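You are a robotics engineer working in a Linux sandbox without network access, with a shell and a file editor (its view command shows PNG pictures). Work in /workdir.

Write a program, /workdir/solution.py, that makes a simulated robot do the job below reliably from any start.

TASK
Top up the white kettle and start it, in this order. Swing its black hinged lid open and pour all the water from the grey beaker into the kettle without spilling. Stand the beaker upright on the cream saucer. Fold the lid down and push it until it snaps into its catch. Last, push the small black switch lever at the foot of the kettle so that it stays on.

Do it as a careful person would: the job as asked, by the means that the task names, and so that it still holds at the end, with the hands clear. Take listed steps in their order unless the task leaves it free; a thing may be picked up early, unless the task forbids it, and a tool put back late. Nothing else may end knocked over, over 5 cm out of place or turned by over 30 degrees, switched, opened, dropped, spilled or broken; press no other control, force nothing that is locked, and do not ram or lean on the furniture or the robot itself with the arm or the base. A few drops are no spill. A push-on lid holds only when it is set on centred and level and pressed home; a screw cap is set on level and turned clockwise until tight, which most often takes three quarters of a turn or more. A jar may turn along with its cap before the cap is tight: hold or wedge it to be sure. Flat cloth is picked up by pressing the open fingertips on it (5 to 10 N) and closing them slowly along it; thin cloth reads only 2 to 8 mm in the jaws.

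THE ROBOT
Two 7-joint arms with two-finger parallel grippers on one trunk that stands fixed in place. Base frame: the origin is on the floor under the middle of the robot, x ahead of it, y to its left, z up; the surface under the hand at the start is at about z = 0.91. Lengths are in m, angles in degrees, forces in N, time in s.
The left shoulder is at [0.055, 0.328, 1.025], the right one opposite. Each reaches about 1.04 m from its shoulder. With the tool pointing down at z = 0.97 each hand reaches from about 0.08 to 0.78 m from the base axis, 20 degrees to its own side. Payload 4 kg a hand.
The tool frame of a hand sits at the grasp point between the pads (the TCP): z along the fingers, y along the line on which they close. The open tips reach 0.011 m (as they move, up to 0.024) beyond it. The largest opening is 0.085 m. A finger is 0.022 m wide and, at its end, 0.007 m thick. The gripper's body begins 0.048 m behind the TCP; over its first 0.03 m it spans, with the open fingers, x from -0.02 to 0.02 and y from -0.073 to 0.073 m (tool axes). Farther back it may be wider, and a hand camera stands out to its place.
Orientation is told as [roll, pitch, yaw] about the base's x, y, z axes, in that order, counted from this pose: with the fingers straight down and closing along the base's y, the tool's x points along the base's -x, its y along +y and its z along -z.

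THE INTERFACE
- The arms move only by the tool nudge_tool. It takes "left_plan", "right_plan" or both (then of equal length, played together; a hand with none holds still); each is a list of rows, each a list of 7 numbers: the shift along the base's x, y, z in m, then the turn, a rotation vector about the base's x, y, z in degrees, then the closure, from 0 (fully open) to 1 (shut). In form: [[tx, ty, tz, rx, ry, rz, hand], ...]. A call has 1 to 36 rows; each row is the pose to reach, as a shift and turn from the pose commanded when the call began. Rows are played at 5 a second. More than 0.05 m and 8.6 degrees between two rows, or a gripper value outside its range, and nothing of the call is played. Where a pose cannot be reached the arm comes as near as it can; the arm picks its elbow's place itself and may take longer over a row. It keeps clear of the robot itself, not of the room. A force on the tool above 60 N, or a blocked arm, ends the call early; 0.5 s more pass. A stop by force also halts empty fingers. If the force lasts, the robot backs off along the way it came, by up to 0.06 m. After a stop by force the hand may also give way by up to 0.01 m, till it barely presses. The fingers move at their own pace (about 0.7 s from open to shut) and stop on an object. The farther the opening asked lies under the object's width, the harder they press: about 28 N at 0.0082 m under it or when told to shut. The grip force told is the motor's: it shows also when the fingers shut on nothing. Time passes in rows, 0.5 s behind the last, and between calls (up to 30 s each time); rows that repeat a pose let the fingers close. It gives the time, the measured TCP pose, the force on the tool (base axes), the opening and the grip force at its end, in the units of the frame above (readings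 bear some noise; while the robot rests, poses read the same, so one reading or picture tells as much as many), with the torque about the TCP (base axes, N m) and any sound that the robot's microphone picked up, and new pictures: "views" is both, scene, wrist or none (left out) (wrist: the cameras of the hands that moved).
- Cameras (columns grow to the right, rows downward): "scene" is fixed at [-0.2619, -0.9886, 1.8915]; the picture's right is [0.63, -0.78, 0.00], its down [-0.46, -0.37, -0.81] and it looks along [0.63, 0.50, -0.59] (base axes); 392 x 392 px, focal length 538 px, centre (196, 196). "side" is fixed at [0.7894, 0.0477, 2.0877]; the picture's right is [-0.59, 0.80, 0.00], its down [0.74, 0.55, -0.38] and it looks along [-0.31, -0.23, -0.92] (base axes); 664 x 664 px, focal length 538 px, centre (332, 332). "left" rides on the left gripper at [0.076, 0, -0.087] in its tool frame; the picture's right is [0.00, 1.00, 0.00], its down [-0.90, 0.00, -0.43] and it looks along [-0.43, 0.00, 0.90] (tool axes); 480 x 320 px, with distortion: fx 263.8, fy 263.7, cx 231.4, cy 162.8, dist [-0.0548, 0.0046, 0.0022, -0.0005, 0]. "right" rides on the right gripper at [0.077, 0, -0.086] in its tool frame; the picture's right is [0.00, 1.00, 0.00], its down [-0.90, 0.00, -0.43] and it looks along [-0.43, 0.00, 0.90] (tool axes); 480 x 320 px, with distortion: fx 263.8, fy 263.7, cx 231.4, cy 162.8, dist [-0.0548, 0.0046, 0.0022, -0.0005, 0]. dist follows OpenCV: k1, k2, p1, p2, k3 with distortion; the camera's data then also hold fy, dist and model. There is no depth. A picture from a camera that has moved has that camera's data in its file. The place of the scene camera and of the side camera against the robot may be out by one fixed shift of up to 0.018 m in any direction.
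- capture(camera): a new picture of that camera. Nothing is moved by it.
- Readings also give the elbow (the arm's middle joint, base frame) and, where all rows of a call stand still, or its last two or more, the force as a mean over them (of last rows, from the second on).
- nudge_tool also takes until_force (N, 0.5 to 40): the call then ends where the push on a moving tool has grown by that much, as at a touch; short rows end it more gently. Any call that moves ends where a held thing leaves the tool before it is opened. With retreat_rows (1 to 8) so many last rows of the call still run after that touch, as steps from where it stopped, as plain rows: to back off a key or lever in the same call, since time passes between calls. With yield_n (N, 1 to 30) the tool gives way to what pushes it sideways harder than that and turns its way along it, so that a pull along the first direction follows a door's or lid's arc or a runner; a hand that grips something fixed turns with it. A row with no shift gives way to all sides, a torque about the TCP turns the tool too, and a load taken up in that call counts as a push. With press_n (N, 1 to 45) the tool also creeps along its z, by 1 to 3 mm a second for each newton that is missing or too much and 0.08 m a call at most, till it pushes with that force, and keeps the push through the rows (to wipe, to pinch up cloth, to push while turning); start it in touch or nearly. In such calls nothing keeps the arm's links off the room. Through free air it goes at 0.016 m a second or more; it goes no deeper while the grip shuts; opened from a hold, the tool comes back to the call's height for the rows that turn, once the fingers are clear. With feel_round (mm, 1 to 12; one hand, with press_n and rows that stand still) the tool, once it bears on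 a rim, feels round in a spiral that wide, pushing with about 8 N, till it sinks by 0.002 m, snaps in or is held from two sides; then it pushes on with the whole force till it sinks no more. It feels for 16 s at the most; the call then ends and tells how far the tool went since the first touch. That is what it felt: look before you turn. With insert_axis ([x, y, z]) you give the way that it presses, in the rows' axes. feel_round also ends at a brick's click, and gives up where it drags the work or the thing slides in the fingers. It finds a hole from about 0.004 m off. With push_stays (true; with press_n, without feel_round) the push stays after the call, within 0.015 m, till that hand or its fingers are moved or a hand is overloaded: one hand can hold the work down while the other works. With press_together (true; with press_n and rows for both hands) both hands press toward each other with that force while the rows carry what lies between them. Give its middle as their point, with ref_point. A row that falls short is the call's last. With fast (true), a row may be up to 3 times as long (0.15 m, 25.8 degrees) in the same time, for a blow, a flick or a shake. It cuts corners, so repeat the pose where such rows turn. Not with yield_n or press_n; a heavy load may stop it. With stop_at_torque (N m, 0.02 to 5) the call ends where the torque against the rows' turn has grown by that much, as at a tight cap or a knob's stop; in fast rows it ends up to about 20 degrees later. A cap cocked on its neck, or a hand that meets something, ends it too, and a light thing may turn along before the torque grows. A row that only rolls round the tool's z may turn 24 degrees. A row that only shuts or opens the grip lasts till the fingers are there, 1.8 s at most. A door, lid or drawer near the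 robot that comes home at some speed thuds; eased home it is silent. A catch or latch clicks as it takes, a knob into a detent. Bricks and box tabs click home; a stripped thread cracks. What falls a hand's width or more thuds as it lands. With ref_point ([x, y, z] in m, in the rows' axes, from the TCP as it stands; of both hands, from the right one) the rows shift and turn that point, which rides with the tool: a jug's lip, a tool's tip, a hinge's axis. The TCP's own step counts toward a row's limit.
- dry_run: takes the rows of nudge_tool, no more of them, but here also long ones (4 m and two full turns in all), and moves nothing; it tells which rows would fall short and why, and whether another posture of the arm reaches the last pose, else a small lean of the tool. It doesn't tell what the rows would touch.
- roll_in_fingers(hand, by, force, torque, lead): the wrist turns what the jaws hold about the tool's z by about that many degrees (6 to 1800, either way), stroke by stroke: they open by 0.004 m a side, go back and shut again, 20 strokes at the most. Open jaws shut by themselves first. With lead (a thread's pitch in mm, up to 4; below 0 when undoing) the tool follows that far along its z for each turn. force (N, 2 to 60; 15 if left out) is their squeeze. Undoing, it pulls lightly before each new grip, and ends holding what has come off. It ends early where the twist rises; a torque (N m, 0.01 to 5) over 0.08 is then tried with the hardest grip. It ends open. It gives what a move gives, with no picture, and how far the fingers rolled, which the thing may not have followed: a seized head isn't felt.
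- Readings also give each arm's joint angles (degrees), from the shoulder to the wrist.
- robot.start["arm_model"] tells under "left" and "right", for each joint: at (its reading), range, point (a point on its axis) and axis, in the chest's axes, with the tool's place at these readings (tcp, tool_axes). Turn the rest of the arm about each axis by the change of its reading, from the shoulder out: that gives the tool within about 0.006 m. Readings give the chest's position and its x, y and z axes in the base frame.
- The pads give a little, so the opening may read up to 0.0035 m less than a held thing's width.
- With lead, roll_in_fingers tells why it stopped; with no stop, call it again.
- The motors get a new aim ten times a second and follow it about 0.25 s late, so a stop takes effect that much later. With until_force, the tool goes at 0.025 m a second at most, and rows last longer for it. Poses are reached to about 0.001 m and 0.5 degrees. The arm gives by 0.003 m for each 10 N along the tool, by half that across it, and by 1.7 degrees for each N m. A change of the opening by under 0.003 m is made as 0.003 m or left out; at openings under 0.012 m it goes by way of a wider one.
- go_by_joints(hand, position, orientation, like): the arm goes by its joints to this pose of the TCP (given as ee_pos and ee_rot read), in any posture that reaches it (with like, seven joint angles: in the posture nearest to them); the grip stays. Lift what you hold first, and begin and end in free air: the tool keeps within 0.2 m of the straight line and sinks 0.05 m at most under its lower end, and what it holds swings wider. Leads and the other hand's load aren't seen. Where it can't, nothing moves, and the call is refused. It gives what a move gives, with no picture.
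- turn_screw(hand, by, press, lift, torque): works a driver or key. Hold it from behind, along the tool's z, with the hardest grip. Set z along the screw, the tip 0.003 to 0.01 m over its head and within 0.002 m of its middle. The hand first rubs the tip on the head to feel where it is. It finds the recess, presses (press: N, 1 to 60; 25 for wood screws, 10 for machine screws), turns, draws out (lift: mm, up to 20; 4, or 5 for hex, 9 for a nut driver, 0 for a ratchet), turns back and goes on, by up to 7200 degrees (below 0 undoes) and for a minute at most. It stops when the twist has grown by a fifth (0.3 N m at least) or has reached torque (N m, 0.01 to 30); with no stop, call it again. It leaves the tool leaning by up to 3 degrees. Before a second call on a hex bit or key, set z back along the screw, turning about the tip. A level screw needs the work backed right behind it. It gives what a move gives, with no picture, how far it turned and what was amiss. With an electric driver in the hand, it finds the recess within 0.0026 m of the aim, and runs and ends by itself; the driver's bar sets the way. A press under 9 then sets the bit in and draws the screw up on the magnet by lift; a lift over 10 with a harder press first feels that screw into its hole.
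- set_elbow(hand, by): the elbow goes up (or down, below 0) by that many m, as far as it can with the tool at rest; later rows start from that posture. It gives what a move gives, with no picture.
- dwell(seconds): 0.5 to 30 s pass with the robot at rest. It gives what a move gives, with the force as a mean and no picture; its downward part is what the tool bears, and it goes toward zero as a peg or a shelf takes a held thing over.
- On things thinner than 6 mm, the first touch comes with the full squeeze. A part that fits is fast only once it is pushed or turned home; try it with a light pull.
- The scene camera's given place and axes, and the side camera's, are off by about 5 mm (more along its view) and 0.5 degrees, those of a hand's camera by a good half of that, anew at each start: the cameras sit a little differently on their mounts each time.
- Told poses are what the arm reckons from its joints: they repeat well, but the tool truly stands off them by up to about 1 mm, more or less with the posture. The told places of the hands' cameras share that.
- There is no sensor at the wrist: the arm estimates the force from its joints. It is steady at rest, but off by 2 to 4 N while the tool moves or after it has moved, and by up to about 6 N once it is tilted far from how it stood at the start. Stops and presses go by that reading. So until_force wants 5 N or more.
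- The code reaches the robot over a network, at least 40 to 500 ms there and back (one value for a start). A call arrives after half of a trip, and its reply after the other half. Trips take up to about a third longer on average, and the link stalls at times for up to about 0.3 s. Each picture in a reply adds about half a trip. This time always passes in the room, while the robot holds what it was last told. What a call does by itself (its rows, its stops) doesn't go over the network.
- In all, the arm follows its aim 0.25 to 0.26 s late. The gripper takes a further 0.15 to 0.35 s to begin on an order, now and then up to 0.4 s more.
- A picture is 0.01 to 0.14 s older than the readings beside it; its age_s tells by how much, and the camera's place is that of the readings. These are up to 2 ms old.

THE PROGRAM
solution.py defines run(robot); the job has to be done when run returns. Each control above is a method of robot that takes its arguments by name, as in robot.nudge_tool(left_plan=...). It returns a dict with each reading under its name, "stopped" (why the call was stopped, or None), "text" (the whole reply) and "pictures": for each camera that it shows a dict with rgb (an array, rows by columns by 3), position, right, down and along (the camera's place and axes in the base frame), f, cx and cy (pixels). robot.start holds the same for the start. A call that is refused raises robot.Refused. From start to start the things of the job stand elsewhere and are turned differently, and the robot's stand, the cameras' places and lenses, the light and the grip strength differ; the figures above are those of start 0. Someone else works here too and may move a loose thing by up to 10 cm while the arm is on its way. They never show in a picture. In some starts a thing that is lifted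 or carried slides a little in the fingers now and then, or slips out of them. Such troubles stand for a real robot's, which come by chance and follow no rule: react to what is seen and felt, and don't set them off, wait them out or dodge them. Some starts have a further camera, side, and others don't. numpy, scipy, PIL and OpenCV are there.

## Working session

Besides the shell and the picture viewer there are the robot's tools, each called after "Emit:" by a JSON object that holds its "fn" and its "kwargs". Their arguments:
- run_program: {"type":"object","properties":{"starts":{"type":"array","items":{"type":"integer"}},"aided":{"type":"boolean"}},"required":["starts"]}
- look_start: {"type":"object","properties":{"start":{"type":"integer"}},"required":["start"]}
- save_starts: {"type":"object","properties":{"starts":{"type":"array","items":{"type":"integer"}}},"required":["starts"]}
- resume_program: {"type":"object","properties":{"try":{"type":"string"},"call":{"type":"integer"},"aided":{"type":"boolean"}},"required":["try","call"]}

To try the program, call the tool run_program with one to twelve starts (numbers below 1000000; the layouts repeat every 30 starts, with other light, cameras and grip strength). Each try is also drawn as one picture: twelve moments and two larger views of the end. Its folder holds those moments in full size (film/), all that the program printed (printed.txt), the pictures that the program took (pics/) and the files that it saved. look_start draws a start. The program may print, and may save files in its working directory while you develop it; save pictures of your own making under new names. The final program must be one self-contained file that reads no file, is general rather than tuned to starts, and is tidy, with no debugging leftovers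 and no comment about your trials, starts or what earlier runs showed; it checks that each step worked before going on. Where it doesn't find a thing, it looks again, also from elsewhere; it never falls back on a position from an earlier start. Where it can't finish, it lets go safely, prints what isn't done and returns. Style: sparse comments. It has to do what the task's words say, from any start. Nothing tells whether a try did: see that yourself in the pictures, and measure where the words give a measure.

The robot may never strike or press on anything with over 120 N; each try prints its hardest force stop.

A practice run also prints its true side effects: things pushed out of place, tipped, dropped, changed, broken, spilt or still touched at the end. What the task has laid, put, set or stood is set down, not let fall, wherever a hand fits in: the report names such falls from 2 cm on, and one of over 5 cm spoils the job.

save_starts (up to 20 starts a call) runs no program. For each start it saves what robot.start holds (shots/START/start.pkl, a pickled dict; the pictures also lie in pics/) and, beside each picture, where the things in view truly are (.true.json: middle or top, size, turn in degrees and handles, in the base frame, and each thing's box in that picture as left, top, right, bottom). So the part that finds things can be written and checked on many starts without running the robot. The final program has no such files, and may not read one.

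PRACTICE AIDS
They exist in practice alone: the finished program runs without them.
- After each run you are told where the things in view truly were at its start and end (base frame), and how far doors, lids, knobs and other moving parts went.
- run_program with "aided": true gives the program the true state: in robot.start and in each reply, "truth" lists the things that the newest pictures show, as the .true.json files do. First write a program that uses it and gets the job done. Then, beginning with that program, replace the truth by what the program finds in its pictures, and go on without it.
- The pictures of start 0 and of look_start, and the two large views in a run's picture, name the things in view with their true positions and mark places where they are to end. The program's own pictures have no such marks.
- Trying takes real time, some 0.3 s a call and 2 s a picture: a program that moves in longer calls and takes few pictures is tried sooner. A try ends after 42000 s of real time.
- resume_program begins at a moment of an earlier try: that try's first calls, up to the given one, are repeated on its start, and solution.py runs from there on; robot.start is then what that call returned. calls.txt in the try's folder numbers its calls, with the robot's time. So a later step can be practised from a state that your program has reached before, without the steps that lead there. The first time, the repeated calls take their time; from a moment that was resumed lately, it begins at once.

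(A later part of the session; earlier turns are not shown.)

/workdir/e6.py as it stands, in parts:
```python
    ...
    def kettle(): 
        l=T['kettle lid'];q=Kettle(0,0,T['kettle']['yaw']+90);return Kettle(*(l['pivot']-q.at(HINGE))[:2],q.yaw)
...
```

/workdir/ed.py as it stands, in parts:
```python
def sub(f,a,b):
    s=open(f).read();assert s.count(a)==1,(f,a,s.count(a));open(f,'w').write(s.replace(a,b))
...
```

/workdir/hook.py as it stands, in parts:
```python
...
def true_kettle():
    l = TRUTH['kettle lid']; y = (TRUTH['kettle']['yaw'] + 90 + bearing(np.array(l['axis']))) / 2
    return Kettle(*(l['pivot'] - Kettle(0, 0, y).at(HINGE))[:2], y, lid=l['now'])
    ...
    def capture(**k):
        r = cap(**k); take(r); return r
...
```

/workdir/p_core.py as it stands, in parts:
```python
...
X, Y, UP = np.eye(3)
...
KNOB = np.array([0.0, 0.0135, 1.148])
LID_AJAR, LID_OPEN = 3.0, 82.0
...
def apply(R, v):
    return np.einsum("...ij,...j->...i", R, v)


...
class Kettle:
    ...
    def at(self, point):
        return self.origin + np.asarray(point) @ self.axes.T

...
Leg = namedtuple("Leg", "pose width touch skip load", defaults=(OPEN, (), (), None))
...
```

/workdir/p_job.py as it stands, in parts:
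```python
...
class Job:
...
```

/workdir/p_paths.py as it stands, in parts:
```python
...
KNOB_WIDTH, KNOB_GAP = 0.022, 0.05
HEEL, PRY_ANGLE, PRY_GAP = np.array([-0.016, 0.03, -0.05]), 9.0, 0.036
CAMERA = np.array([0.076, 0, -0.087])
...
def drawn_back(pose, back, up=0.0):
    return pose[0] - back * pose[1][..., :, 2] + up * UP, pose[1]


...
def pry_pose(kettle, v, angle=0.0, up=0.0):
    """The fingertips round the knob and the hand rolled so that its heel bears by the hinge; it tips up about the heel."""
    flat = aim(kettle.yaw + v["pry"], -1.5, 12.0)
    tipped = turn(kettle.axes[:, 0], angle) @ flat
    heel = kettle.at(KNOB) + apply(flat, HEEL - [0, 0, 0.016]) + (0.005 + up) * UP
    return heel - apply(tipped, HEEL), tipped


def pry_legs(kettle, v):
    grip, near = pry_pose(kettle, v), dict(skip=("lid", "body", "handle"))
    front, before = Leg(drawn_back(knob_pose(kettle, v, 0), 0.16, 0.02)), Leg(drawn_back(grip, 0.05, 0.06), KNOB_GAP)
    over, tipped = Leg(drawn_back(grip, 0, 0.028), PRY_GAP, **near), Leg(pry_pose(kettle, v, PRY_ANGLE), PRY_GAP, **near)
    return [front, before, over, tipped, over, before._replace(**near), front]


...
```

```bash
cd /workdir && cat p_arm.py && cat mk.sh hook.py ed.py && cat expD.py && cat track.py
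```

```text
# ---------------------------------------------------------------- one arm with its camera

class Arm:
    def __init__(self, robot, side):
        self.robot, self.side, self.reply = robot, side, robot.start
        self.chain = Chain(robot.start, side)
        self.opening, self.mounts, self.clicks, self.pressing = OPEN, [], 0, None

    def read(self, name):
        return np.array(self.reply[f"{self.side}_{name}"], float)

    @property
    def pose(self):
        return self.read("ee_pos"), Rotation.from_euler("xyz", self.read("ee_rot"), degrees=True).as_matrix() @ FINGERS_DOWN

    @property
    def joints(self):
        return np.radians(self.read("joint angles"))

    @property
    def width(self):
        return float(self.read("grip_width"))

    def picture(self):
        """What the hand's camera sees; the open fingers in it tell how the camera really sits."""
        view = View(self.robot.capture(camera=self.side)["pictures"][self.side])
        if self.width > OPEN - 0.001 and len(self.mounts) < 7:
            fit = fit_mount(view, self.pose)
            if fit.share > 0.8:
                self.mounts.append(fit.values)
        if self.mounts:
            view.position, view.axes = view.corrected(np.median(self.mounts, axis=0))
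        return view

    def mask_hand(self, view):
        balls, (p, R) = hand_balls(self.width), self.pose
        return view.without_balls(p + balls[:, :3] @ R.T, balls[:, 3])

    def plan(self, poses):
        """Rows count from the commanded pose, which a hand that was left pressing has not reached."""
        start, closure = self.pressing or self.pose, np.clip(1 - self.opening / OPEN, 0, 1)
        rows = [np.r_[p - start[0], np.degrees(turn_between(start[1], R)), closure].tolist() for p, R in poses]
        return {f"{self.side}_plan": rows}

    def reaches(self, poses):
        return "fall short" not in self.robot.dry_run(**self.plan(poses))["text"]

    def send(self, poses, **options):
        self.reply = self.robot.nudge_tool(**self.plan(poses), **options)
        self.clicks += "click" in self.reply["text"]

    def grip(self, opening):
        self.opening = opening
        self.send([self.pressing or self.pose] * 4)

    def move(self, *poses, speed=0.16, spin=32.0, opening=None, **options):
        """Through these poses, easing in and out (m/s, degrees/s). False where until_force ended it."""
        if opening is not None:
            self.opening = opening
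        keys = [self.pose, *poses]
        spans = [max(length(b[0] - a[0]) / speed, np.degrees(length(turn_between(a[1], b[1]))) / spin, 1e-6)
                 for a, b in zip(keys, keys[1:])]
        times = np.r_[0, np.cumsum(spans)]
        calls = int(times[-1] / 6.3) + 1
        for call in range(calls):
            rise = np.minimum(np.arange(1, np.ceil(times[-1] / calls * 5) + 4) / 4, 1)
            pace = np.minimum(rise, rise[::-1])
            rows = []
            for t in (call + np.cumsum(pace) / pace.sum()) * times[-1] / calls:
                i = min(np.searchsorted(times, t, "right") - 1, len(spans) - 1)
                rows.append(blend(keys[i], keys[i + 1], min((t - times[i]) / spans[i], 1.0)))
            self.send(rows, **options)
            p, R = rows[-1]
            self.pressing = (p, R) if "until_force" in options and not self.reply["stopped"] else None
            if "until_force" in options:
                if self.reply["stopped"]:
                    return False
            elif self.reply["stopped"] or length(self.pose[0] - p) > 0.012 or length(turn_between(self.pose[1], R)) > 0.15:
                raise Trouble(self.reply["stopped"] or "the arm fell short")
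        return True

    def repost(self, joints, hops=1):
        """Goes to another posture by the joints, as far as the robot accepts that."""
        stops = np.linspace(self.joints, joints, hops + 1)[1:]
        with contextlib.suppress(self.robot.Refused):
            for q, p, R in zip(stops, *self.chain.forward(stops)[:2]):
                angles = Rotation.from_matrix(R @ FINGERS_DOWN).as_euler("xyz", degrees=True)
                self.reply = self.robot.go_by_joints(hand=self.side, position=p.tolist(), orientation=angles.tolist(),
                                                     like=np.degrees(q).tolist())
                self.pressing = None

    def feel_down(self, pose, deepest):
        """Lowers the hand until it bears on something, and tells how far above this pose that is."""
        height = np.inf
        for _ in range(4):
            self.move(drawn_back(pose, 0, -deepest), speed=0.01, until_force=7)
            last, height = height, (self.pose[0] - pose[0])[2]
            if abs(height) < 0.003 or abs(height - last) < 0.002:
                break
            self.move(drawn_back(pose, 0, height + 0.005), speed=0.03)
        return height

    def push_home(self, pose, travel):
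        """Pushes down from this pose, harder each time, until something clicks or has gone its travel."""
        clicks = self.clicks
        for force in (15, 25, 38):
            self.move(drawn_back(pose, 0, 0.008), speed=0.04)
            self.move(drawn_back(pose, 0, -travel - (force - 10) / 1000), speed=0.01, until_force=force)
            if self.clicks > clicks or (pose[0] - self.pose[0])[2] > travel:
                break
#!/bin/bash
# mk.sh final | dev0 (no pour) | dev1 (pour)
cd /workdir
cat p_core.py p_paths.py p_view.py p_find.py p_fit.py p_arm.py p_job.py > solution.py
if [ "$1" != final ]; then echo "POUR = ${1:3:1}" >> solution.py; cat hook.py $2 >> solution.py; fi
python3 -m py_compile solution.py && wc -l solution.py


# ================= DEV HOOK (not part of the final program)
import pickle, time, traceback
np.set_printoptions(suppress=True, linewidth=220, precision=3)
LOG, TRUTH, SHORT = [], {}, []
OUT = open('out.txt', 'w', buffering=1)
JOB = None
STD = ('clock', 'left_', 'right_', 'chest', 'right joints', 'left joints')
def log(*a): print('%6.1f' % max(x.reply['clock'] for x in JOB.arms), *a, file=OUT)
def note(*a): log('!!', *a); SHORT.append(' '.join(map(str, a))[:110])
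def true_kettle():
    l = TRUTH['kettle lid']; y = (TRUTH['kettle']['yaw'] + 90 + bearing(np.array(l['axis']))) / 2
    return Kettle(*(l['pivot'] - Kettle(0, 0, y).at(HINGE))[:2], y, lid=l['now'])
LAST = {}
def take(r):
    for t in r.get('truth', []):
        if t['centre'][2] < 1.4: TRUTH[t['name']] = t
    for n in ('kettle', 'saucer', 'ceramic beaker'):
        if n in TRUTH:
            p = np.array(TRUTH[n]['centre'])
            if n in LAST and length(p - LAST[n]) > 0.004 and not (n == 'ceramic beaker' and (JOB.hold or LAST.get('held'))):
                (note if length(p - LAST[n]) > 0.012 else log)('TRUE MOVE', n, ((p - LAST[n]) * 1000).round())
            LAST[n] = p
    if any(t['name'] == 'ceramic beaker' for t in r.get('truth', [])): LAST['held'] = bool(JOB.hold)
def wrap(cls, name, before=None, after=None):
    f = getattr(cls, name)
    def g(self, *a, **k):
        if before: before(self, *a, **k)
        r = f(self, *a, **k)
        if after: after(self, r, *a, **k)
        return r
    setattr(cls, name, g)
def caller(): return '/'.join(f.name for f in traceback.extract_stack() if f.name not in ('g', 'caller', '<lambda>', 'run', 'attempt', 'pic_after', '<module>') and f.name in {**Job.__dict__})
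def pic_after(a, view):
    LOG.append((caller(), a.side, view.picture, a.pose, a.width, dict(TRUTH), a.joints, np.median(a.mounts, 0) if a.mounts else np.zeros(6), JOB.hold and tuple(JOB.hold)))
    log('  pic', len(LOG) - 1, LOG[-1][0])
wrap(Arm, 'picture', after=pic_after)
def send_after(a, r, rows, **o):
    x = ' | '.join(l for l in a.reply['text'].split('\n') if not l.startswith(STD))
    if x or o: log('    send', o, 'p', a.pose[0], 'F', a.read('contact_force'), 'w', a.width, x[:150])
    if 'out of reach' in x: note('reach', x[-110:])
wrap(Arm, 'send', after=send_after)
def repost_after(a, r, q, hops=1):
    d = np.degrees(np.abs(a.joints - q).max()); (note if d > 40 or hops > 1 else log)('    repost', hops, 'off by %.0f' % d, 'miss %.3f' % length(a.pose[0] - a.chain.forward(q[None])[0][0]), a.reply['stopped'] or '')
wrap(Arm, 'repost', after=repost_after)
wrap(Arm, 'feel_down', after=lambda a, r, *x: log('    touch at %.1f mm' % (r * 1000)))
wrap(Arm, 'push_home', after=lambda a, r, pose, t: log('    pushed to %.1f mm' % ((a.pose[0] - pose[0])[2] * 1000)))
wrap(Search, 'best', after=lambda s, pl, *a, **k: log('    plan', 'repost %d' % a[5] if len(a) > 5 else 'direct', 'cost %.2f worst %.2f' % (pl.cost, pl.worst), pl.why, {n: round(float(v), 3 if abs(v) < 1 else 0) for n, v in pl.values.items()}, np.degrees(pl.joints).round().astype(int)))
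_fk = fit_kettle
def fit_kettle(view, guess, lid_only=False):
    f = _fk(view, guess, lid_only); s = ''
    if lid_only:
        if f.share > 0.25: log('    lid only %.2f n %d at %.0f' % (f.share, f.count, f.values[4]))
        return f
    if 'kettle lid' in TRUTH and 'kettle' in TRUTH:
        k = true_kettle(); s = 'err', ((f.values - [*k.origin[:2], k.yaw, 0, k.lid]) * [1000, 1000, 1, 1000, 1]).round(1), 'tilt', TRUTH['kettle']['tilt']
    if f.share > 0.78 or 'measure_kettle' not in [x.name for x in traceback.extract_stack()]: log('    kettle share %.2f n %d lid %.1f' % (f.share, f.count, f.values[4]), *s)
    return f
_fh = fit_hold
def fit_hold(view, pose, hold):
    f = _fh(view, pose, hold); s = ''
    if 'ceramic beaker' in TRUTH:
        B = TRUTH['ceramic beaker']; s = 'err', ((in_hand(pose, f.values, -BEAKER_HEIGHT / 2 * UP) - B['centre']) * 1000).round(1), 'true tilt', B['tilt']
    log('    hold share %.2f' % f.share, 'rim', (f.values.rim * 1000).round(1), 'tilt %.1f' % np.degrees(np.arccos((pose[1] @ f.values.axes)[2, 2])), *s); return f
_wl = water_line
def water_line(*a):
    r = _wl(*a); log('    water line %.2f' % r); return r if POUR else 0
_su = saucer_is_under
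def saucer_is_under(*a):
    r = _su(*a); (log if r else note)('saucer under', r); return r
def survey_after(j, r, view):
    e = lambda p, n: None if p is None else (level(p - TRUTH[n]['centre'], 0)[:2] * 1000).round(1) if n in TRUTH else p
    log('    survey beaker', j.beaker and e(j.beaker.rim, 'ceramic beaker'), j.beaker and 'z %.4f tilt %.1f' % (j.beaker.rim[2], np.degrees(np.arccos(min(j.beaker.axis[2], 1)))), 'saucer', e(j.saucer, 'saucer'), 'bottle', None if j.bottle is None else ((j.bottle - j.kettle.origin) @ j.kettle.axes)[:2])
wrap(Job, 'survey', after=survey_after)
for _n in ('locate_kettle', 'pry_lid', 'swing_lid', 'shut_lid', 'fetch_beaker', 'tip_beaker', 'pour', 'set_down', 'stand_beaker', 'switch_on', 'back_off', 'visit'):
    wrap(Job, _n, before=lambda j, *a, _n=_n, **k: log('==', _n))
def _bo(j, *a, **k):
    import sys
    if not isinstance(sys.exc_info()[1], Trouble): note('EXC', repr(sys.exc_info()[1])); log(traceback.format_exc())
wrap(Job, 'back_off', before=_bo)
def _ti(self, *a):
    Exception.__init__(self, *a); note('TROUBLE', *a, '@', caller())
Trouble.__init__ = _ti
def _init(j, r, robot):
    global JOB
    JOB = j; take(robot.start)
wrap(Job, '__init__', after=_init)
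def dry_tip(j, v):
    ok = j.arm.reaches([pour_pose(j.kettle, v, j.hold, x) for x in np.linspace(0, FULL_TILT, 12)])
    (log if ok else note)('dry pour:', ok)
if not POUR: Job.tip_beaker = dry_tip
_run = run
def run(robot):
    t0 = time.time(); cap = robot.capture
    def capture(**k):
        r = cap(**k); take(r); return r
    robot.capture = capture
    try: _run(robot)
    finally:
        pickle.dump(LOG, open('log.pkl', 'wb'))
        print('clock', max(x.reply['clock'] for x in JOB.arms), 'real %.0f' % (time.time() - t0), *SHORT[:24], sep=' | ')
def sub(f,a,b):
    s=open(f).read();assert s.count(a)==1,(f,a,s.count(a));open(f,'w').write(s.replace(a,b))
def between(f,a,b,new):
    s=open(f).read();i=s.index(a);j=s.index(b,i) if b else len(s);open(f,'w').write(s[:i]+new+s[j:])


class End(BaseException): pass
def state(j, tag, pose):
    a = j.arm; r = j.robot.capture(camera='scene' if 'side' not in j.robot.start['pictures'] else 'side'); K, l = TRUTH['kettle'], TRUTH['kettle lid']; R = j.kettle.axes
    log('##', tag, 'lid %.1f' % l['now'], 'tilt', K['tilt'], 'hinge', ((np.array(l['pivot']) - j.kettle.at(HINGE)) @ R * 1000).round(1), 'body', ((np.array(K['centre']) - j.kettle.at([0, -.028, 1.024])) @ R * 1000).round(),
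        'dp', ((a.pose[0] - pose[0]) @ R * 1000).round(1), 'dR', (np.degrees(turn_between(pose[1], a.pose[1])) @ R).round(1),
        'F', (a.read('contact_force') @ R).round(1), 'T', (a.read('ft_torque') @ R).round(2), 'w %.4f' % a.width, 'grip', a.read('finger_force'))
def pry(j):
    def build(v):
        legs = pry_legs(j.kettle, v) + swing_legs(j.kettle, v, LID_AJAR, LID_OPEN)
        return legs, knob_cost(v) + ((v["pry"] - 60) / 50) ** 2
    v = j.approach(build, dict(pry=(33, 65), **KNOB_RANGES))
    arm, kettle, legs = j.arm, j.kettle, pry_legs(j.kettle, v); y0 = true_kettle().yaw
    j.follow(legs[2])
    arm.move(pry_pose(kettle, v, 0, 0.008), speed=0.05)
    height = arm.feel_down(pry_pose(kettle, v), 0.009)
    state(j, 'touch', pry_pose(kettle, v)); j.grip_knob(); state(j, 'grip', pry_pose(kettle, v)); seq = []; w = arm.width
    for a in np.arange(1, 10):
        p = pry_pose(kettle, v, a, min(height, 0.001) - 0.002)
        arm.send([p, p]); arm.pressing = p
        d = np.degrees(turn_between(p[1], arm.pose[1])) @ kettle.axes
        seq.append('%.1f,%.1f(%.0f)' % (-d[0], d[1], arm.read('contact_force')[2])); state(j, 'a%d' % a, p); arm.picture()
    q = np.degrees(arm.joints).round()
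    arm.move(pry_pose(kettle, v, LID_AJAR, 0.002), speed=0.02, spin=10)
    arm.grip(PRY_GAP)
    arm.move(*[leg.pose for leg in legs[4:]]); arm.picture()
    print('yaw %.0f touch %.1f w %.4f lid %.1f tilt %d turned %.1f elbow %d' % (v['pry'], height * 1000, w, TRUTH['kettle lid']['now'], TRUTH['kettle']['tilt'], true_kettle().yaw - y0, q[3]), *seq)
    raise End
Job.pry_lid = pry
_run2 = run
def run(robot):
    with contextlib.suppress(End): _run2(robot)
import sys,glob,json
from lib import *
from dev import truth
from PIL import Image
run=sys.argv[1]; n=int(run.split('start')[1])%30
l=truth(n)['kettle lid']; K0=Kettle(*l['centre'][:2],bearing(np.array(l['axis']))); K=K0
for p in sorted(glob.glob(f'runs/{run}/pics/*_left.png')+glob.glob(f'runs/{run}/pics/*_right.png')):
    d=json.load(open(p[:-4]+'.json')); d['rgb']=np.array(Image.open(p).convert('RGB'))
    if p.split('/')[-1].startswith('000'): continue
    try: k=measure_kettle(View(d),K)
    except Exception as e: k=None; print(repr(e))
    if k:
        f=fit_kettle(View(d),k); K=k
        print(p.split('/')[-1],'d',((k.origin-K0.origin)@K0.axes*1000).round(1),'yaw %.1f lid %.1f share %.2f n %d'%(k.yaw-K0.yaw,k.lid,f.share,f.count))
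    else: print(p.split('/')[-1],'-')
```

```bash
cd /workdir && cat p_view.py p_find.py p_fit.py
```

```text
# ---------------------------------------------------------------- pictures

def ramp(value, zero, one):
    return np.clip((value - zero) / (one - zero), 0, 1)


def arc(radius, z, begin, end, count):
    return radius * heading(np.linspace(begin, end, count)) + z * UP


def ring(radius, z, count=48):
    return arc(radius, z, 0, 360, count + 1)[:-1]


class View:
    """One picture with its camera's place, and a mask of what is hidden in it."""

    def __init__(self, picture):
        self.picture = picture
        self.position = np.array(picture["position"], float)
        self.axes = Rotation.from_matrix(np.array([picture[k] for k in ("right", "down", "along")], float).T).as_matrix()
        self.rgb = cv2.GaussianBlur(np.asarray(picture["rgb"], np.float32), (0, 0), 0.6)
        grey = self.rgb.mean(2)
        self.light = grey / max(np.percentile(grey, 85), 1.0)
        red, green, blue = np.moveaxis(np.log(cv2.GaussianBlur(self.rgb, (0, 0), 0.7) + 4), 2, 0)
        self.redness, self.yellowness = red - green, green - blue
        self.tones = np.dstack([np.sqrt(self.light), self.redness, self.yellowness])
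        self.free = np.pad(np.ones_like(grey[3:-3, 3:-3]), 3)

    def corrected(self, change):
        """The camera's place after a shift (m) and a turn (degrees) in its own axes."""
        return self.position + self.axes @ change[:3], self.axes @ turn(change[3:], 1.0)

    def project(self, points, place=None):
        position, axes = place or (self.position, self.axes)
        c, d = self.picture, (points - position) @ axes
        depth = np.maximum(d[..., 2], 1e-4)
        x, y = np.clip(d[..., 0] / depth, -2, 2), np.clip(d[..., 1] / depth, -2, 2)
        k1, k2, p1, p2, k3 = c.get("dist", np.zeros(5))
        r = x * x + y * y
        gain = 1 + r * (k1 + r * (k2 + r * k3))
        u = x * gain + 2 * p1 * x * y + p2 * (r + 2 * x * x)
        v = y * gain + 2 * p2 * x * y + p1 * (r + 2 * y * y)
        return np.stack([c["cx"] - 0.5 + c["f"] * u, c["cy"] - 0.5 + c.get("fy", c["f"]) * v], -1)

    def scale(self, points):
        """Pixels a metre at these points."""
        return self.picture["f"] / np.maximum((points - self.position) @ self.axes[:, 2], 0.02)

    @staticmethod
    def sample(image, pixels):
        flat = pixels.reshape(len(pixels), -1, 2).astype(np.float32)
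        values = cv2.remap(image.astype(np.float32), flat, None, cv2.INTER_LINEAR, borderMode=cv2.BORDER_CONSTANT)
        return values.reshape(*pixels.shape[:-1], *image.shape[2:])

    def mean(self, image, points, weights=1.0):
        """The picture's mean over each row of points, and the share of them that is in sight."""
        pixels = self.project(points)
        free = self.sample(self.free, pixels) * weights
        return (self.sample(image, pixels) * free).sum(-1) / (free.sum(-1) + 1e-6), free.mean(-1)

    def facing(self, spots, points):
        """The points set about each spot, with their x towards the camera."""
        toward = unit((self.position - spots) * [1, 1, 0] + 1e-9 * X)
        return spots[:, None] + points @ np.stack([toward, np.cross(UP, toward), 0 * toward + UP], 1)

    def contrast(self, image, inside, outside):
        (a, seen_a), (b, seen_b) = self.mean(image, inside), self.mean(image, outside)
        return (a - b) * np.minimum(seen_a, seen_b)

    def without(self, parts):
        """The same picture with these convex parts masked."""
        view = copy.copy(self)
        view.free = self.free.copy()
        for points in parts:
            if ((points - self.position) @ self.axes[:, 2]).min() > 0.005:
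                hull = cv2.convexHull(np.round(self.project(points) * 16).astype(np.int32))
                cv2.fillConvexPoly(view.free, hull, 0, shift=4)
        return view

    def without_balls(self, middles, radii):
        return self.without([middle + ring(radius, 0, 12) @ self.axes.T for middle, radius in zip(middles, radii)])

    def outline(self, points, step=2.5):
        """Evenly spaced points on the silhouette of a convex part, as mixes of its corners, with outward normals."""
        pixels = self.project(points)
        first = cv2.convexHull(pixels.astype(np.float32), returnPoints=False)[:, 0]
        second = np.roll(first, -1)
        sides = pixels[second] - pixels[first] + 1e-9
        ends = np.cumsum(length(sides))
        along = np.arange(min(step, ends[-1]) / 2, ends[-1], max(step, ends[-1] / 160))
        i = np.searchsorted(ends, along)
        share = (1 - (ends[i] - along) / length(sides[i]))[:, None]
        return (first[i], second[i], share), unit(sides[i][:, ::-1] * [1, -1])

    def edges(self, pixels, normals, rising, reach):
        """Where the strongest edge lies along each normal (pixels), and its strength: in rising light, or else in any tone."""
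        steps = np.arange(-reach - 1, reach + 1.01, 0.5)
        line = pixels[:, None] + steps[:, None] * normals[:, None]
        side = (normals[:, ::-1] * [1, -1])[:, None]
        profile = sum(self.sample(self.tones, line + s * side) for s in (-1, 0, 1)) / 3
        slope = profile[:, 2:] - profile[:, :-2]
        strength = np.where(np.reshape(rising, (-1, 1)), np.maximum(slope[..., 0], 0), length(slope * [0.6, 0.8, 0.8]))
        peak = (strength[:, 1:-1] >= strength[:, :-2]) & (strength[:, 1:-1] > strength[:, 2:])
        i = np.argmax(strength[:, 1:-1] * peak * np.exp(-0.5 * (steps[2:-2] / reach) ** 2), 1) + 1
        a, b, c = (strength[np.arange(len(i)), i + k] for k in (-1, 0, 1))
        offset = steps[i + 1] + 0.25 * (a - c) / np.minimum(a - 2 * b + c, -1e-9)
        found = peak.any(1)
        return np.where(found, offset, 0), b * found

    def in_sight(self, pixels, normals):
        return np.minimum(self.sample(self.free, pixels + 2 * normals), self.sample(self.free, pixels - 2 * normals)) > 0.99


def mix(points, corners):
    first, second, share = corners
    return points[first] + (points[second] - points[first]) * share


Fit = namedtuple("Fit", "values share count")


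def fit_edges(view, trace, guess, spread, reaches, faint=0.02):
    """Moves a model's outline onto the edges of a picture.

    trace(values) gives a function from values to the outline's pixels, their normals, and where the light rises along
    them. The fit tells the share of the outline that lies on an edge, and the number of its points.
    """
    guess, spread = np.array(guess, float), np.array(spread, float)
    values, share, count = guess.copy(), 0.0, 0
    for reach in reaches:
        pixels, normals, rising = trace(values)
        count = len(normals)
        if count < 15:
            return Fit(values, 0.0, count)
        here = pixels(values)
        offsets, strength = view.edges(here, normals, rising, reach)
        weights = ramp(strength, faint, 4 * faint)
        J = np.stack([((pixels(values + 0.01 * s) - here) * normals).sum(1) / 0.01 for s in np.diag(spread)], 1)
        step = np.zeros(len(values))
        for width in (reach, reach / 2, reach / 3, reach / 3):
            w = weights / (1 + ((offsets - J @ step) / max(width, 0.8)) ** 2) ** 2
            step = np.linalg.solve((J.T * w) @ J + np.eye(len(step)), (J.T * w) @ offsets - (values - guess) / spread)
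        values = values + step * spread
        share = float(np.mean((np.abs(offsets - J @ step) < 1.2) & (weights > 0.25)))
    return Fit(values, share, count)


def best_fit(view, trace, guess, spread, reach, faint=0.02):
    """The best of fits that begin with searches of different widths."""
    fits = []
    for first in (reach, reach / 2, reach / 4):
        reaches = np.round(np.geomspace(max(first, 3), 2, 3 + int(first > 6) + int(first > 12)))
        fits.append(fit_edges(view, trace, guess, spread, reaches, faint))
        if fits[-1].share > 0.85:
            break
    return max(fits, key=lambda fit: fit.share)


# ---------------------------------------------------------------- finding things roughly

def grid(middle, reach, step):
    steps = np.arange(-round(reach / step), round(reach / step) + 1) * step
    spots = np.stack(np.meshgrid(steps, steps, 0.0), -1).reshape(-1, 3)
    return level(middle, 0.0) + spots[length(spots) <= reach]


def peaks(score, spots, least, count=3):
    """The best spots, at least a beaker's width apart."""
    scores = score(spots)
    for _ in range(count):
        best = spots[np.argmax(scores)]
        if scores.max() < least:
            return
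        near = grid(best, 0.016, 0.002)
        yield near[np.argmax(score(near))]
        scores[length(spots - best) < 2 * BEAKER_RADIUS] = -np.inf


def body_radius(z):
    return np.interp(z, [BODY_FOOT, MOUTH], [0.079, 0.060])


def kettle_score(views, spots):
    """A black top and a black foot, each against something lighter, with white between them."""
    top = np.r_[ring(0.04, 1.125, 10), ring(0.018, 1.125, 4)], arc(0.076, 1.125, 80, 280, 12)
    foot = arc(0.084, 0.926, -70, 70, 12), arc(0.112, COUNTER, -70, 70, 12)
    body = np.concatenate([arc(body_radius(z), z, -55, 55, 6) for z in (0.96, 1.0, 1.04, 1.08)])
    total = 0.0
    for view in views:
        black, pale = ramp(view.light, 0.36, 0.2), ramp(view.light, 0.35, 0.6) * ramp(view.redness, 0.16, 0.1)
        white, seen = view.mean(pale, view.facing(spots, body))
        total = total + (white - 0.7) * seen
        for inside, outside in (top, foot):
            total = total + view.contrast(black, view.facing(spots, inside), view.facing(spots, outside))
    return total


def kettle_yaw(views, spot):
    """The turn that puts handle and lever on something darker than what lies beside them."""
    yaws = np.arange(-180, 180, 3.0)
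    line = np.linspace(0, 1, 4, endpoint=False)[:, None, None] * np.diff(HANDLE, axis=0) + HANDLE[:-1]
    black = np.r_[line.reshape(-1, 3), [LEVER_PAD - back * LEVER_OUT for back in (-0.004, 0, 0.004, 0.008, 0.012)]]
    points, total = spot + black @ inverse(turn(UP, yaws)), 0.0
    for view in views:
        rays = points[:, :, None] + unit(view.position - points)[:, :, None] * np.linspace(0.015, 0.3, 20)[:, None]
        clear = post(spot, 0.074, MOUTH + 0.012, 0.1)(rays.reshape(-1, 3).T).reshape(rays.shape[:3]).min(2) > 0
        shade, pixels = np.log(view.light + 0.05), view.project(points)
        across = 0.02 * view.scale(spot + UP) * ring(1, 0, 8)[:, :2]
        around = view.sample(shade, pixels[:, :, None] + across)
        sides = np.minimum(around[..., :4], around[..., 4:]).max(-1)
        ridge = ramp(sides - view.sample(shade, pixels), 0.2, 0.7) * ramp(view.sample(view.light, pixels), 0.6, 0.4)
        total = total + ((ridge - 0.3) * clear * view.sample(view.free, pixels)).mean(1)
    total = gaussian_filter1d(total, 1.0, mode="wrap")
    return float(yaws[np.argmax(total)])


def against_wood(view, kettle):
    """Lightness, redness and yellowness of a picture against those of the worktop in front of the kettle."""
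    pixels = view.project(level(grid(kettle.at([-0.2, -0.12, 0]), 0.2, 0.01), COUNTER))
    pixels = pixels[view.sample(view.free * (view.light > 0.25), pixels) > 0.99]
    wood = 0.8, 0.18, 0.25
    if len(pixels) > 40:
        colours = np.array([view.sample(image, pixels) for image in (view.light, view.redness, view.yellowness)])
        wood = np.median(colours[:, colours[1] >= np.percentile(colours[1], 20)], 1)
    return view.light / wood[0], view.redness - wood[1], view.yellowness - wood[2]


def patch_score(view, match, wood, inside, outside):
    (filled, seen), (spread, seen_round) = view.mean(match, inside), view.mean(match, outside)
    backed = 0.6 + 0.4 * view.mean(wood, outside)[0]
    return ((filled - spread) * backed - 0.15) * np.sqrt(seen * seen_round)


def upright(view, spots, radius, low, high):
    """Points within and round the silhouette of a standing cylinder."""
    wide = radius + 0.012
    inside = np.r_[arc(0.8 * radius, low, -90, 90, 7), arc(0.8 * radius, high, 90, 270, 7),
                   ring(0.75 * radius, (low + high) / 2, 8), ring(0.3 * radius, high, 3)]
    sides = [[0, s * wide, z] for s in (1, -1) for z in np.linspace(low, high, 5)[1:-1]]
    outside = np.r_[arc(wide, low, -90, 90, 8), arc(wide, high, 90, 270, 8), sides]
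    return view.facing(spots, inside), view.facing(spots, outside)


def beaker_score(view, kettle, spots):
    light, red, yellow = against_wood(view, kettle)
    grey = ramp(red, -0.05, -0.1) * ramp(yellow, -0.1, -0.2) * ramp(light, 1.35, 1.1)
    shape = upright(view, spots, BEAKER_RADIUS, COUNTER + 0.004, COUNTER + BEAKER_HEIGHT)
    return patch_score(view, grey, ramp(red, -0.1, -0.05), *shape)


def saucer_score(view, kettle, spots):
    light, red, yellow = against_wood(view, kettle)
    cream = ramp(red, -0.06, -0.11) * ramp(yellow, -0.36, -0.27) * ramp(light, 0.6, 0.9)
    inside = np.r_[ring(0.064, SAUCER_RIM - 0.003, 20), ring(0.04, SAUCER_WELL, 8)]
    shape = spots[:, None] + inside, spots[:, None] + ring(0.087, SAUCER_RIM, 24)
    return patch_score(view, cream, ramp(red, -0.1, -0.05), *shape)


def bottle_score(view, kettle, spots):
    yellow = ramp(view.yellowness, 0.6, 0.9) * ramp(view.redness, 0.36, 0.24)
    return view.contrast(yellow, *upright(view, spots, 0.014, BOTTLE_TOP - 0.014, BOTTLE_TOP))


def likely_spots(score, view, kettle, least, count=3):
    """Places on the worktop round the kettle that look like the thing."""
    spots = grid(kettle.at([-0.18, -0.1, 0]), 0.45, 0.008)
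    spots = spots[(length(spots - level(kettle.origin, 0)) > 0.1) & ((spots - kettle.origin) @ kettle.axes[:, 0] < 0.17)]
    return peaks(lambda spots: score(view, kettle, spots), spots, least, count)


# ---------------------------------------------------------------- measuring things by their outlines

# Straight pieces of an open finger's silhouette in the tool frame (mm), with the background to their left.
FINGER = np.array([[6.7, 42.3, 9.8, -4.6, 42.4, 10.0], [-9.3, 42.1, 3.0, -9.3, 42.1, -24.4],
                   [7.4, 55.7, -21.9, 7.3, 55.7, -10.8], [7.1, 56.0, -0.7, 7.2, 53.5, 4.7],
                   [13.2, 53.6, -31.2, 13.0, 51.2, -29.3], [13.0, 55.3, -35.1, 13.1, 54.3, -31.6],
                   [8.0, 65.7, -34.1, 8.2, 60.4, -32.3], [13.3, 68.0, -35.7, 13.5, 63.8, -36.1],
                   [-10.5, 43.5, -26.4, -10.6, 46.2, -26.4], [10.8, 48.7, 8.1, 10.6, 43.2, 7.8]]).reshape(-1, 2, 3) / 1000


def fit_mount(view, pose):
    """How the hand's camera really sits, from where the open fingers show in its picture."""
    pieces = np.concatenate([FINGER, FINGER[:, ::-1] * [1, -1, 1]]) @ pose[1].T + pose[0]
    counts = np.maximum(length(np.diff(view.project(pieces), axis=1))[:, 0] / 2.5, 3).astype(int)
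    points = np.concatenate([a + (b - a) * ((np.arange(n) + 0.5) / n)[:, None] for (a, b), n in zip(pieces, counts)])
    onward = points + 0.01 * np.repeat(pieces[:, 1] - pieces[:, 0], counts, 0)

    def pixels(change, which=points):
        return view.project(which, view.corrected(change))

    def trace(change):
        return pixels, unit(pixels(change, onward) - pixels(change))[:, ::-1] * [-1, 1], True

    spread = [0.0025, 0.0025, 0.004, 0.3, 0.3, 0.3]
    fits = [fit_edges(view, trace, np.zeros(6), spread, (reach, 10, 5, 3, 2)) for reach in (30, 20, 12)]
    return max(fits, key=lambda fit: fit.share)


def lathe(*profile, count=40):
    return np.concatenate([ring(radius, z, count) for radius, z in profile])


def box(*spans):
    return np.stack(np.meshgrid(*spans), -1).reshape(-1, len(spans))


def kettle_shapes():
    """Convex parts: the white body, its mouth, the lid and its knob, and the other black ones."""
    mouth = np.r_[lathe((0.055, 1.1205), (0.055, 1.1215)), [[0, 0.076, 1.121]]]
    lid = lathe((0.0536, 1.1194), (0.058, 1.122), (0.058, 1.127), (0.039, 1.1317), (0.015, 1.1333))
    lid[:, 1] = np.minimum(lid[:, 1], 0.0421)
    ball = 0.011 * lathe(*heading(np.arange(-90.0, 91, 30))[:, :2], count=12)
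    along_lever = turn(UP, bearing(LEVER_OUT)).T
    return [lathe((0.0794, BODY_FOOT), (0.0712, 1.03), (0.0605, 1.12)), mouth, lid,
            KNOB + lathe((0.011, -0.0038), (0.011, 0.0034), count=16),
            lathe((0.0887, 0.9103), (0.0887, 0.9316)), lathe((0.079, 0.926), (0.0794, BODY_FOOT)),
            box((0.096, 0.125), (-0.012, 0.012), (0.9466, 0.9502)) @ along_lever,
            box((0.076, 0.096), (-0.0046, 0.0046), (0.945, 0.951)) @ along_lever,
            box((-0.014, 0.014), (-0.064, -0.056), (1.116, 1.1275)),
            *[np.r_[a + ball, b + ball] for a, b in zip(HANDLE, HANDLE[1:])]]


KETTLE_SHAPES, LID_PARTS = kettle_shapes(), (2, 3)


def kettle_parts(kettle):
    return [kettle.on_lid(s, kettle.lid) if i in LID_PARTS else kettle.at(s) for i, s in enumerate(KETTLE_SHAPES)]


def first_hit(view, parts, points):
    """Which part the ray through each point meets first, or -1."""
    rays, depths = points - view.position, []
    for part in parts:
        planes = ConvexHull(part).equations
        speed = rays @ planes[:, :3].T + 1e-12
        depth = -(planes[:, :3] @ view.position + planes[:, 3]) / speed
        enter, leave = np.where(speed < 0, depth, 0).max(-1), np.where(speed > 0, depth, 9).min(-1)
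        depths.append(np.where(enter < leave, enter, np.inf))
    return np.where(np.isfinite(depths).any(0), np.argmin(depths, 0), -1)


def fit_kettle(view, guess, lid_only=False):
    """The kettle's place and its lid's angle, from the borders of its black parts."""

    def trace(values):
        parts = kettle_parts(Kettle(*values))
        corners, normals = zip(*[view.outline(part) for part in parts])
        owner = np.concatenate([np.full(len(n), i) for i, n in enumerate(normals)])
        normals = np.concatenate(normals)

        def outline(values):
            return np.concatenate([mix(part, c) for part, c in zip(kettle_parts(Kettle(*values)), corners)])

        points = outline(values)
        aside = (normals @ view.axes[:, :2].T) / view.scale(points)[:, None]
        inner, outer = first_hit(view, parts, np.stack([points - aside, points + 2 * aside]))
        keep = (inner == owner) & ((inner > 1) != (outer > 1)) & (inner != 1) & (outer != 1)
        keep &= view.in_sight(view.project(points), normals) & (np.isin(owner, LID_PARTS) | (not lid_only))
        normals = (normals * np.where(inner > 1, 1, -1)[:, None])[keep]
        return lambda values: view.project(outline(values)[keep]), normals, True

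    reach = 0.014 * float(view.scale(guess.at(KNOB)))
    lid = LID_AJAR / 2 if guess.lid < 8 else guess.lid
    spread = [0.0005, 0.0005, 0.3, 0.0005, 3] if lid_only else [0.01, 0.01, 4, 0.001, 3]
    return best_fit(view, trace, [*guess.origin[:2], guess.yaw, 0.0, lid], spread, reach)


BEAKER_SHAPE = lathe((BEAKER_RADIUS, 0), (BEAKER_RADIUS - 0.001, -BEAKER_HEIGHT + 0.004), (0.032, -BEAKER_HEIGHT))
BOTTLE_SHAPE = lathe((BOTTLE_RADIUS, COUNTER), (BOTTLE_RADIUS, 1.06), (0.016, BOTTLE_TOP))
SAUCER_SHAPE = lathe((SAUCER_RADIUS, SAUCER_RIM), (SAUCER_RADIUS, SAUCER_RIM - 0.002), count=60)


def fit_rings(view, place, parts, rising, spread, reach, faint):
    """Fits the outlines of convex parts, which place(points, values) sets in the room."""
    def trace(values):
        corners, normals = zip(*[view.outline(place(part, values)) for part in parts])
        points = np.concatenate([mix(part, c) for part, c in zip(parts, corners)])
        signs = np.repeat(rising, [len(n) for n in normals])
        normals = np.concatenate(normals)
        keep = view.in_sight(view.project(place(points, values)), normals)
        return lambda values: view.project(place(points[keep], values)), normals[keep], signs[keep]

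    return best_fit(view, trace, np.zeros(len(spread)), spread, reach, faint)


def shifted(points, values):
    """Points of the beaker after a shift (m) and a tip (degrees) about its grip."""
    tip = turn(np.asarray(values)[..., 3:] @ np.eye(3)[:2], 1.0)
    return (points + GRIP_DEPTH * UP) @ inverse(tip) - GRIP_DEPTH * UP + values[..., None, :3]


def fit_beaker(view, rim, loose=False):
    """The middle of a standing beaker's rim, and its axis."""
    def place(points, values):
        return rim + shifted(points, values)

    spread = [0.01, 0.01, 0.004, 4, 4] if loose else [0.01, 0.01, 0.001, 0.01, 0.01]
    parts = ring(BEAKER_BORE, 0), BEAKER_SHAPE
    fit = fit_rings(view, place, parts, (True, False), spread, 0.01 * float(view.scale(rim)), 0.008)
    middle, above = place(np.array([0 * UP, UP]), fit.values)
    return fit._replace(values=(middle, above - middle))


def in_hand(pose, hold, points):
    return pose[0] + (hold.rim + points @ hold.axes.T) @ pose[1].T


def fit_hold(view, pose, hold):
    """How the beaker sits between the fingers: the shift and tip that put most of its rim on edges."""
    pixels = np.stack(np.meshgrid(*map(np.arange, view.light.shape[::-1])), -1)
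    outward = unit(pixels - view.project(in_hand(pose, hold, 0 * UP)) + 1e-6)
    strength = length(view.sample(view.tones, pixels + outward) - view.sample(view.tones, pixels - outward))
    strength /= cv2.dilate(strength, np.ones((5, 5), np.uint8)) + 0.025
    edges = cv2.GaussianBlur(strength ** 2, (0, 0), 0.7)
    points = np.r_[ring(BEAKER_BORE, 0), ring(BEAKER_RADIUS, 0), arc(BEAKER_RADIUS, -0.004, 135, 225, 13)]
    rng, span = np.random.default_rng(0), np.array([0.012, 0.001, 0.036, 0.5, 16])
    trials = rng.uniform(-1, 1, (24000, 5)) ** [3, 1, 1, 1, 3]
    for spread in np.geomspace(0.06, 0.01, 10):
        scores, seen = view.mean(edges, in_hand(pose, hold, shifted(points, trials * span)))
        scores *= ramp(seen, 0, 0.6)
        best = trials[np.argsort(0.025 * length(trials) - scores)[:60]]
        parents = np.tile(best, (15, 1))
        strides = (rng.permutation(parents) - parents) * rng.uniform(-1, 1, (len(parents), 1)) ** 3
        trials = np.r_[best, parents + strides + rng.normal(size=parents.shape) * spread * [1, 4, 0.4, 4, 1]]
    middle, above = in_hand(pose, hold, shifted(np.array([0 * UP, UP]), best[0] * span))
    return Fit(hold_of(pose, middle, above - middle), float(scores.max()), len(points))


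def water_line(view, pose, hold):
    """How clearly a level line shows on the far inner wall of the upright beaker in the hand."""
    wall = np.array([arc(BEAKER_BORE - 0.02 * depth, -depth, -65, 65, 120) for depth in np.arange(0.01, 0.086, 0.001)])
    tones = view.sample(view.tones, view.project(in_hand(pose, hold, wall))).reshape(len(wall), 20, 6, 3).mean(2)
    steps = length(tones[2:] - tones[:-2])
    profile = np.median(np.maximum(steps[:-1], steps[1:]), axis=1)
    return float((profile[5:-5] / np.maximum(profile[:-10], profile[10:])).max())


def fit_saucer(view, spot):
    def place(points, values):
        return points + level(spot, 0) + values

    reach = 0.01 * float(view.scale(level(spot, SAUCER_RIM)))
    fit = fit_rings(view, place, [SAUCER_SHAPE], [False], [0.01, 0.01, 0.001], reach, 0.015)
    return fit._replace(values=level(spot + fit.values, 0))


def lamp_is_lit(view, kettle):
    pixels = view.project(kettle.at(LEVER_PAD - 0.008 * LEVER_OUT) + grid([0, 0], 0.01, 0.001))
    return view.sample(view.light, pixels).max() > 1.0 and np.percentile(view.sample(view.yellowness, pixels), 10) < -0.18


def measure_kettle(view, guess):
    """The kettle close to a guess. Its open mouth looks much like the shut lid, so a lid seen raised counts first."""
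    fits = [fit_kettle(view, guess)]
    fits += [fit_kettle(view, Kettle(*fits[0].values[:3], lid=lid)) for lid in (0, 25, 45, 65, 80)]
    raised = [fit for fit in fits if fit.values[4] > 35 and fit_kettle(view, Kettle(*fit.values), lid_only=True).share > 0.42]
    fit = max(raised or fits, key=lambda fit: (fit.share - 0.5) * fit.count)
    return Kettle(*fit.values) if fit.share > 0.65 and fit.count > 150 else None


def find_kettle(view, near):
    """The kettle within a hand's width of a guess."""
    for spot in peaks(lambda spots: kettle_score([view], spots), grid(near.origin, 0.1, 0.006), 0.3, 1):
        for yaw in (kettle_yaw([view], spot), near.yaw):
            kettle = measure_kettle(view, Kettle(*spot[:2], yaw, lid=near.lid))
            if kettle:
                return kettle


def find_beaker(view, kettle, others, saucer, expected):
    """The middle of a standing beaker's rim and its axis, which may lean where it stands on the saucer."""
    likely = (spot + nearer * unit(level(view.position - spot, 0))
              for spot in likely_spots(beaker_score, view.without(others), kettle, 0.05) for nearer in (0, 0.02, 0.04))
    for spot in itertools.chain(expected, likely):
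        fit = fit_beaker(view, level(spot, COUNTER + BEAKER_HEIGHT))
        if saucer is not None and length(level(fit.values[0] - saucer, 0)) < SAUCER_RADIUS + 0.02:
            fit = fit_beaker(view, level(spot, SAUCER_WELL + BEAKER_HEIGHT), loose=True)
        if fit.share > 0.72 and fit.count > 0.08 * view.scale(fit.values[0]):
            return Beaker(*fit.values)


def find_saucer(view, kettle, expected):
    for spot in itertools.chain(expected, likely_spots(saucer_score, view, kettle, 0.1)):
        fit = fit_saucer(view, spot)
        if fit.share > 0.8 and fit.count > 0.068 * view.scale(level(spot, SAUCER_RIM)):
            return level(fit.values, SAUCER_WELL)


def find_bottle(view, kettle):
    for spot in likely_spots(bottle_score, view, kettle, 0.3, 1):
        if unit(view.position - level(spot, BOTTLE_TOP))[2] > 0.35:
            return spot


def saucer_is_under(view, kettle, spot):
    """No worktop shows where the saucer should be, in the gaps between the held beaker and the black fingers."""
    light, red, _ = against_wood(view, kettle)
    pixels = view.project(level(grid(spot, 0.066, 0.002), SAUCER_RIM - 0.005))
    pixels = pixels[view.sample(view.free * (light > 0.25), pixels) > 0.99]
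    return len(pixels) < 10 or np.mean(view.sample(red, pixels) > -0.035) < 0.08
```

```bash
cd /workdir && python3 - <<'E'
from ed import *
sub('p_paths.py','''    heel = kettle.at(KNOB) + apply(flat, HEEL - [0, 0, 0.016]) + (0.005 + up) * UP
''','''    heel = kettle.at(KNOB) + apply(flat, HEEL + [0.005 + up, 0, -0.016])
''')
sub('p_paths.py','''    over, tipped = Leg(drawn_back(grip, 0, 0.028), PRY_GAP, **near), Leg(pry_pose(kettle, v, PRY_ANGLE), PRY_GAP, **near)
''','''    over, tipped = Leg(pry_pose(kettle, v, 0, 0.028), PRY_GAP, **near), Leg(pry_pose(kettle, v, PRY_ANGLE), PRY_GAP, **near)
''')
sub('p_paths.py','''9.0, 0.036''','''9.0, 0.04''')
sub('p_job.py','''        arm.move(pry_pose(kettle, v, LID_AJAR, 0.002), speed=0.02, spin=10)
        arm.grip(PRY_GAP)
''','''        arm.move(pry_pose(kettle, v, LID_AJAR, 0.004), speed=0.02, spin=10)
        arm.grip(KNOB_GAP)
''')
E
cat > expE.py <<'E'


class End(BaseException): pass
_pry = Job.pry_lid
def pry(j):
    def snap():
        j.robot.capture(camera='scene' if 'side' not in j.robot.start['pictures'] else 'side'); return true_kettle()
    k0 = snap(); marks = []
    gk, mv, gr = j.grip_knob, j.arm.move, j.arm.grip
    def mark(tag):
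        k = snap(); marks.append('%s %.1f,%.1f/%.1f lid %.1f' % (tag, *((k.origin - k0.origin) @ k0.axes * 1000)[:2], k.yaw - k0.yaw, k.lid))
    def grip_knob():
        mark('touch'); gk(); mark('grip')
        def move(*a, **k):
            r = mv(*a, **k); mark('move'); return r
        def grip(*a):
            gr(*a); mark('open')
        j.arm.move, j.arm.grip = move, grip
    j.grip_knob = grip_knob
    _pry(j)
    print('pry %.0f' % j.values['pry'], *marks, sep=' | ')
    raise End
Job.pry_lid = pry
_run2 = run
def run(robot):
    with contextlib.suppress(End): _run2(robot)
E
./mk.sh dev0 expE.py
```

```text
1627 solution.py
```

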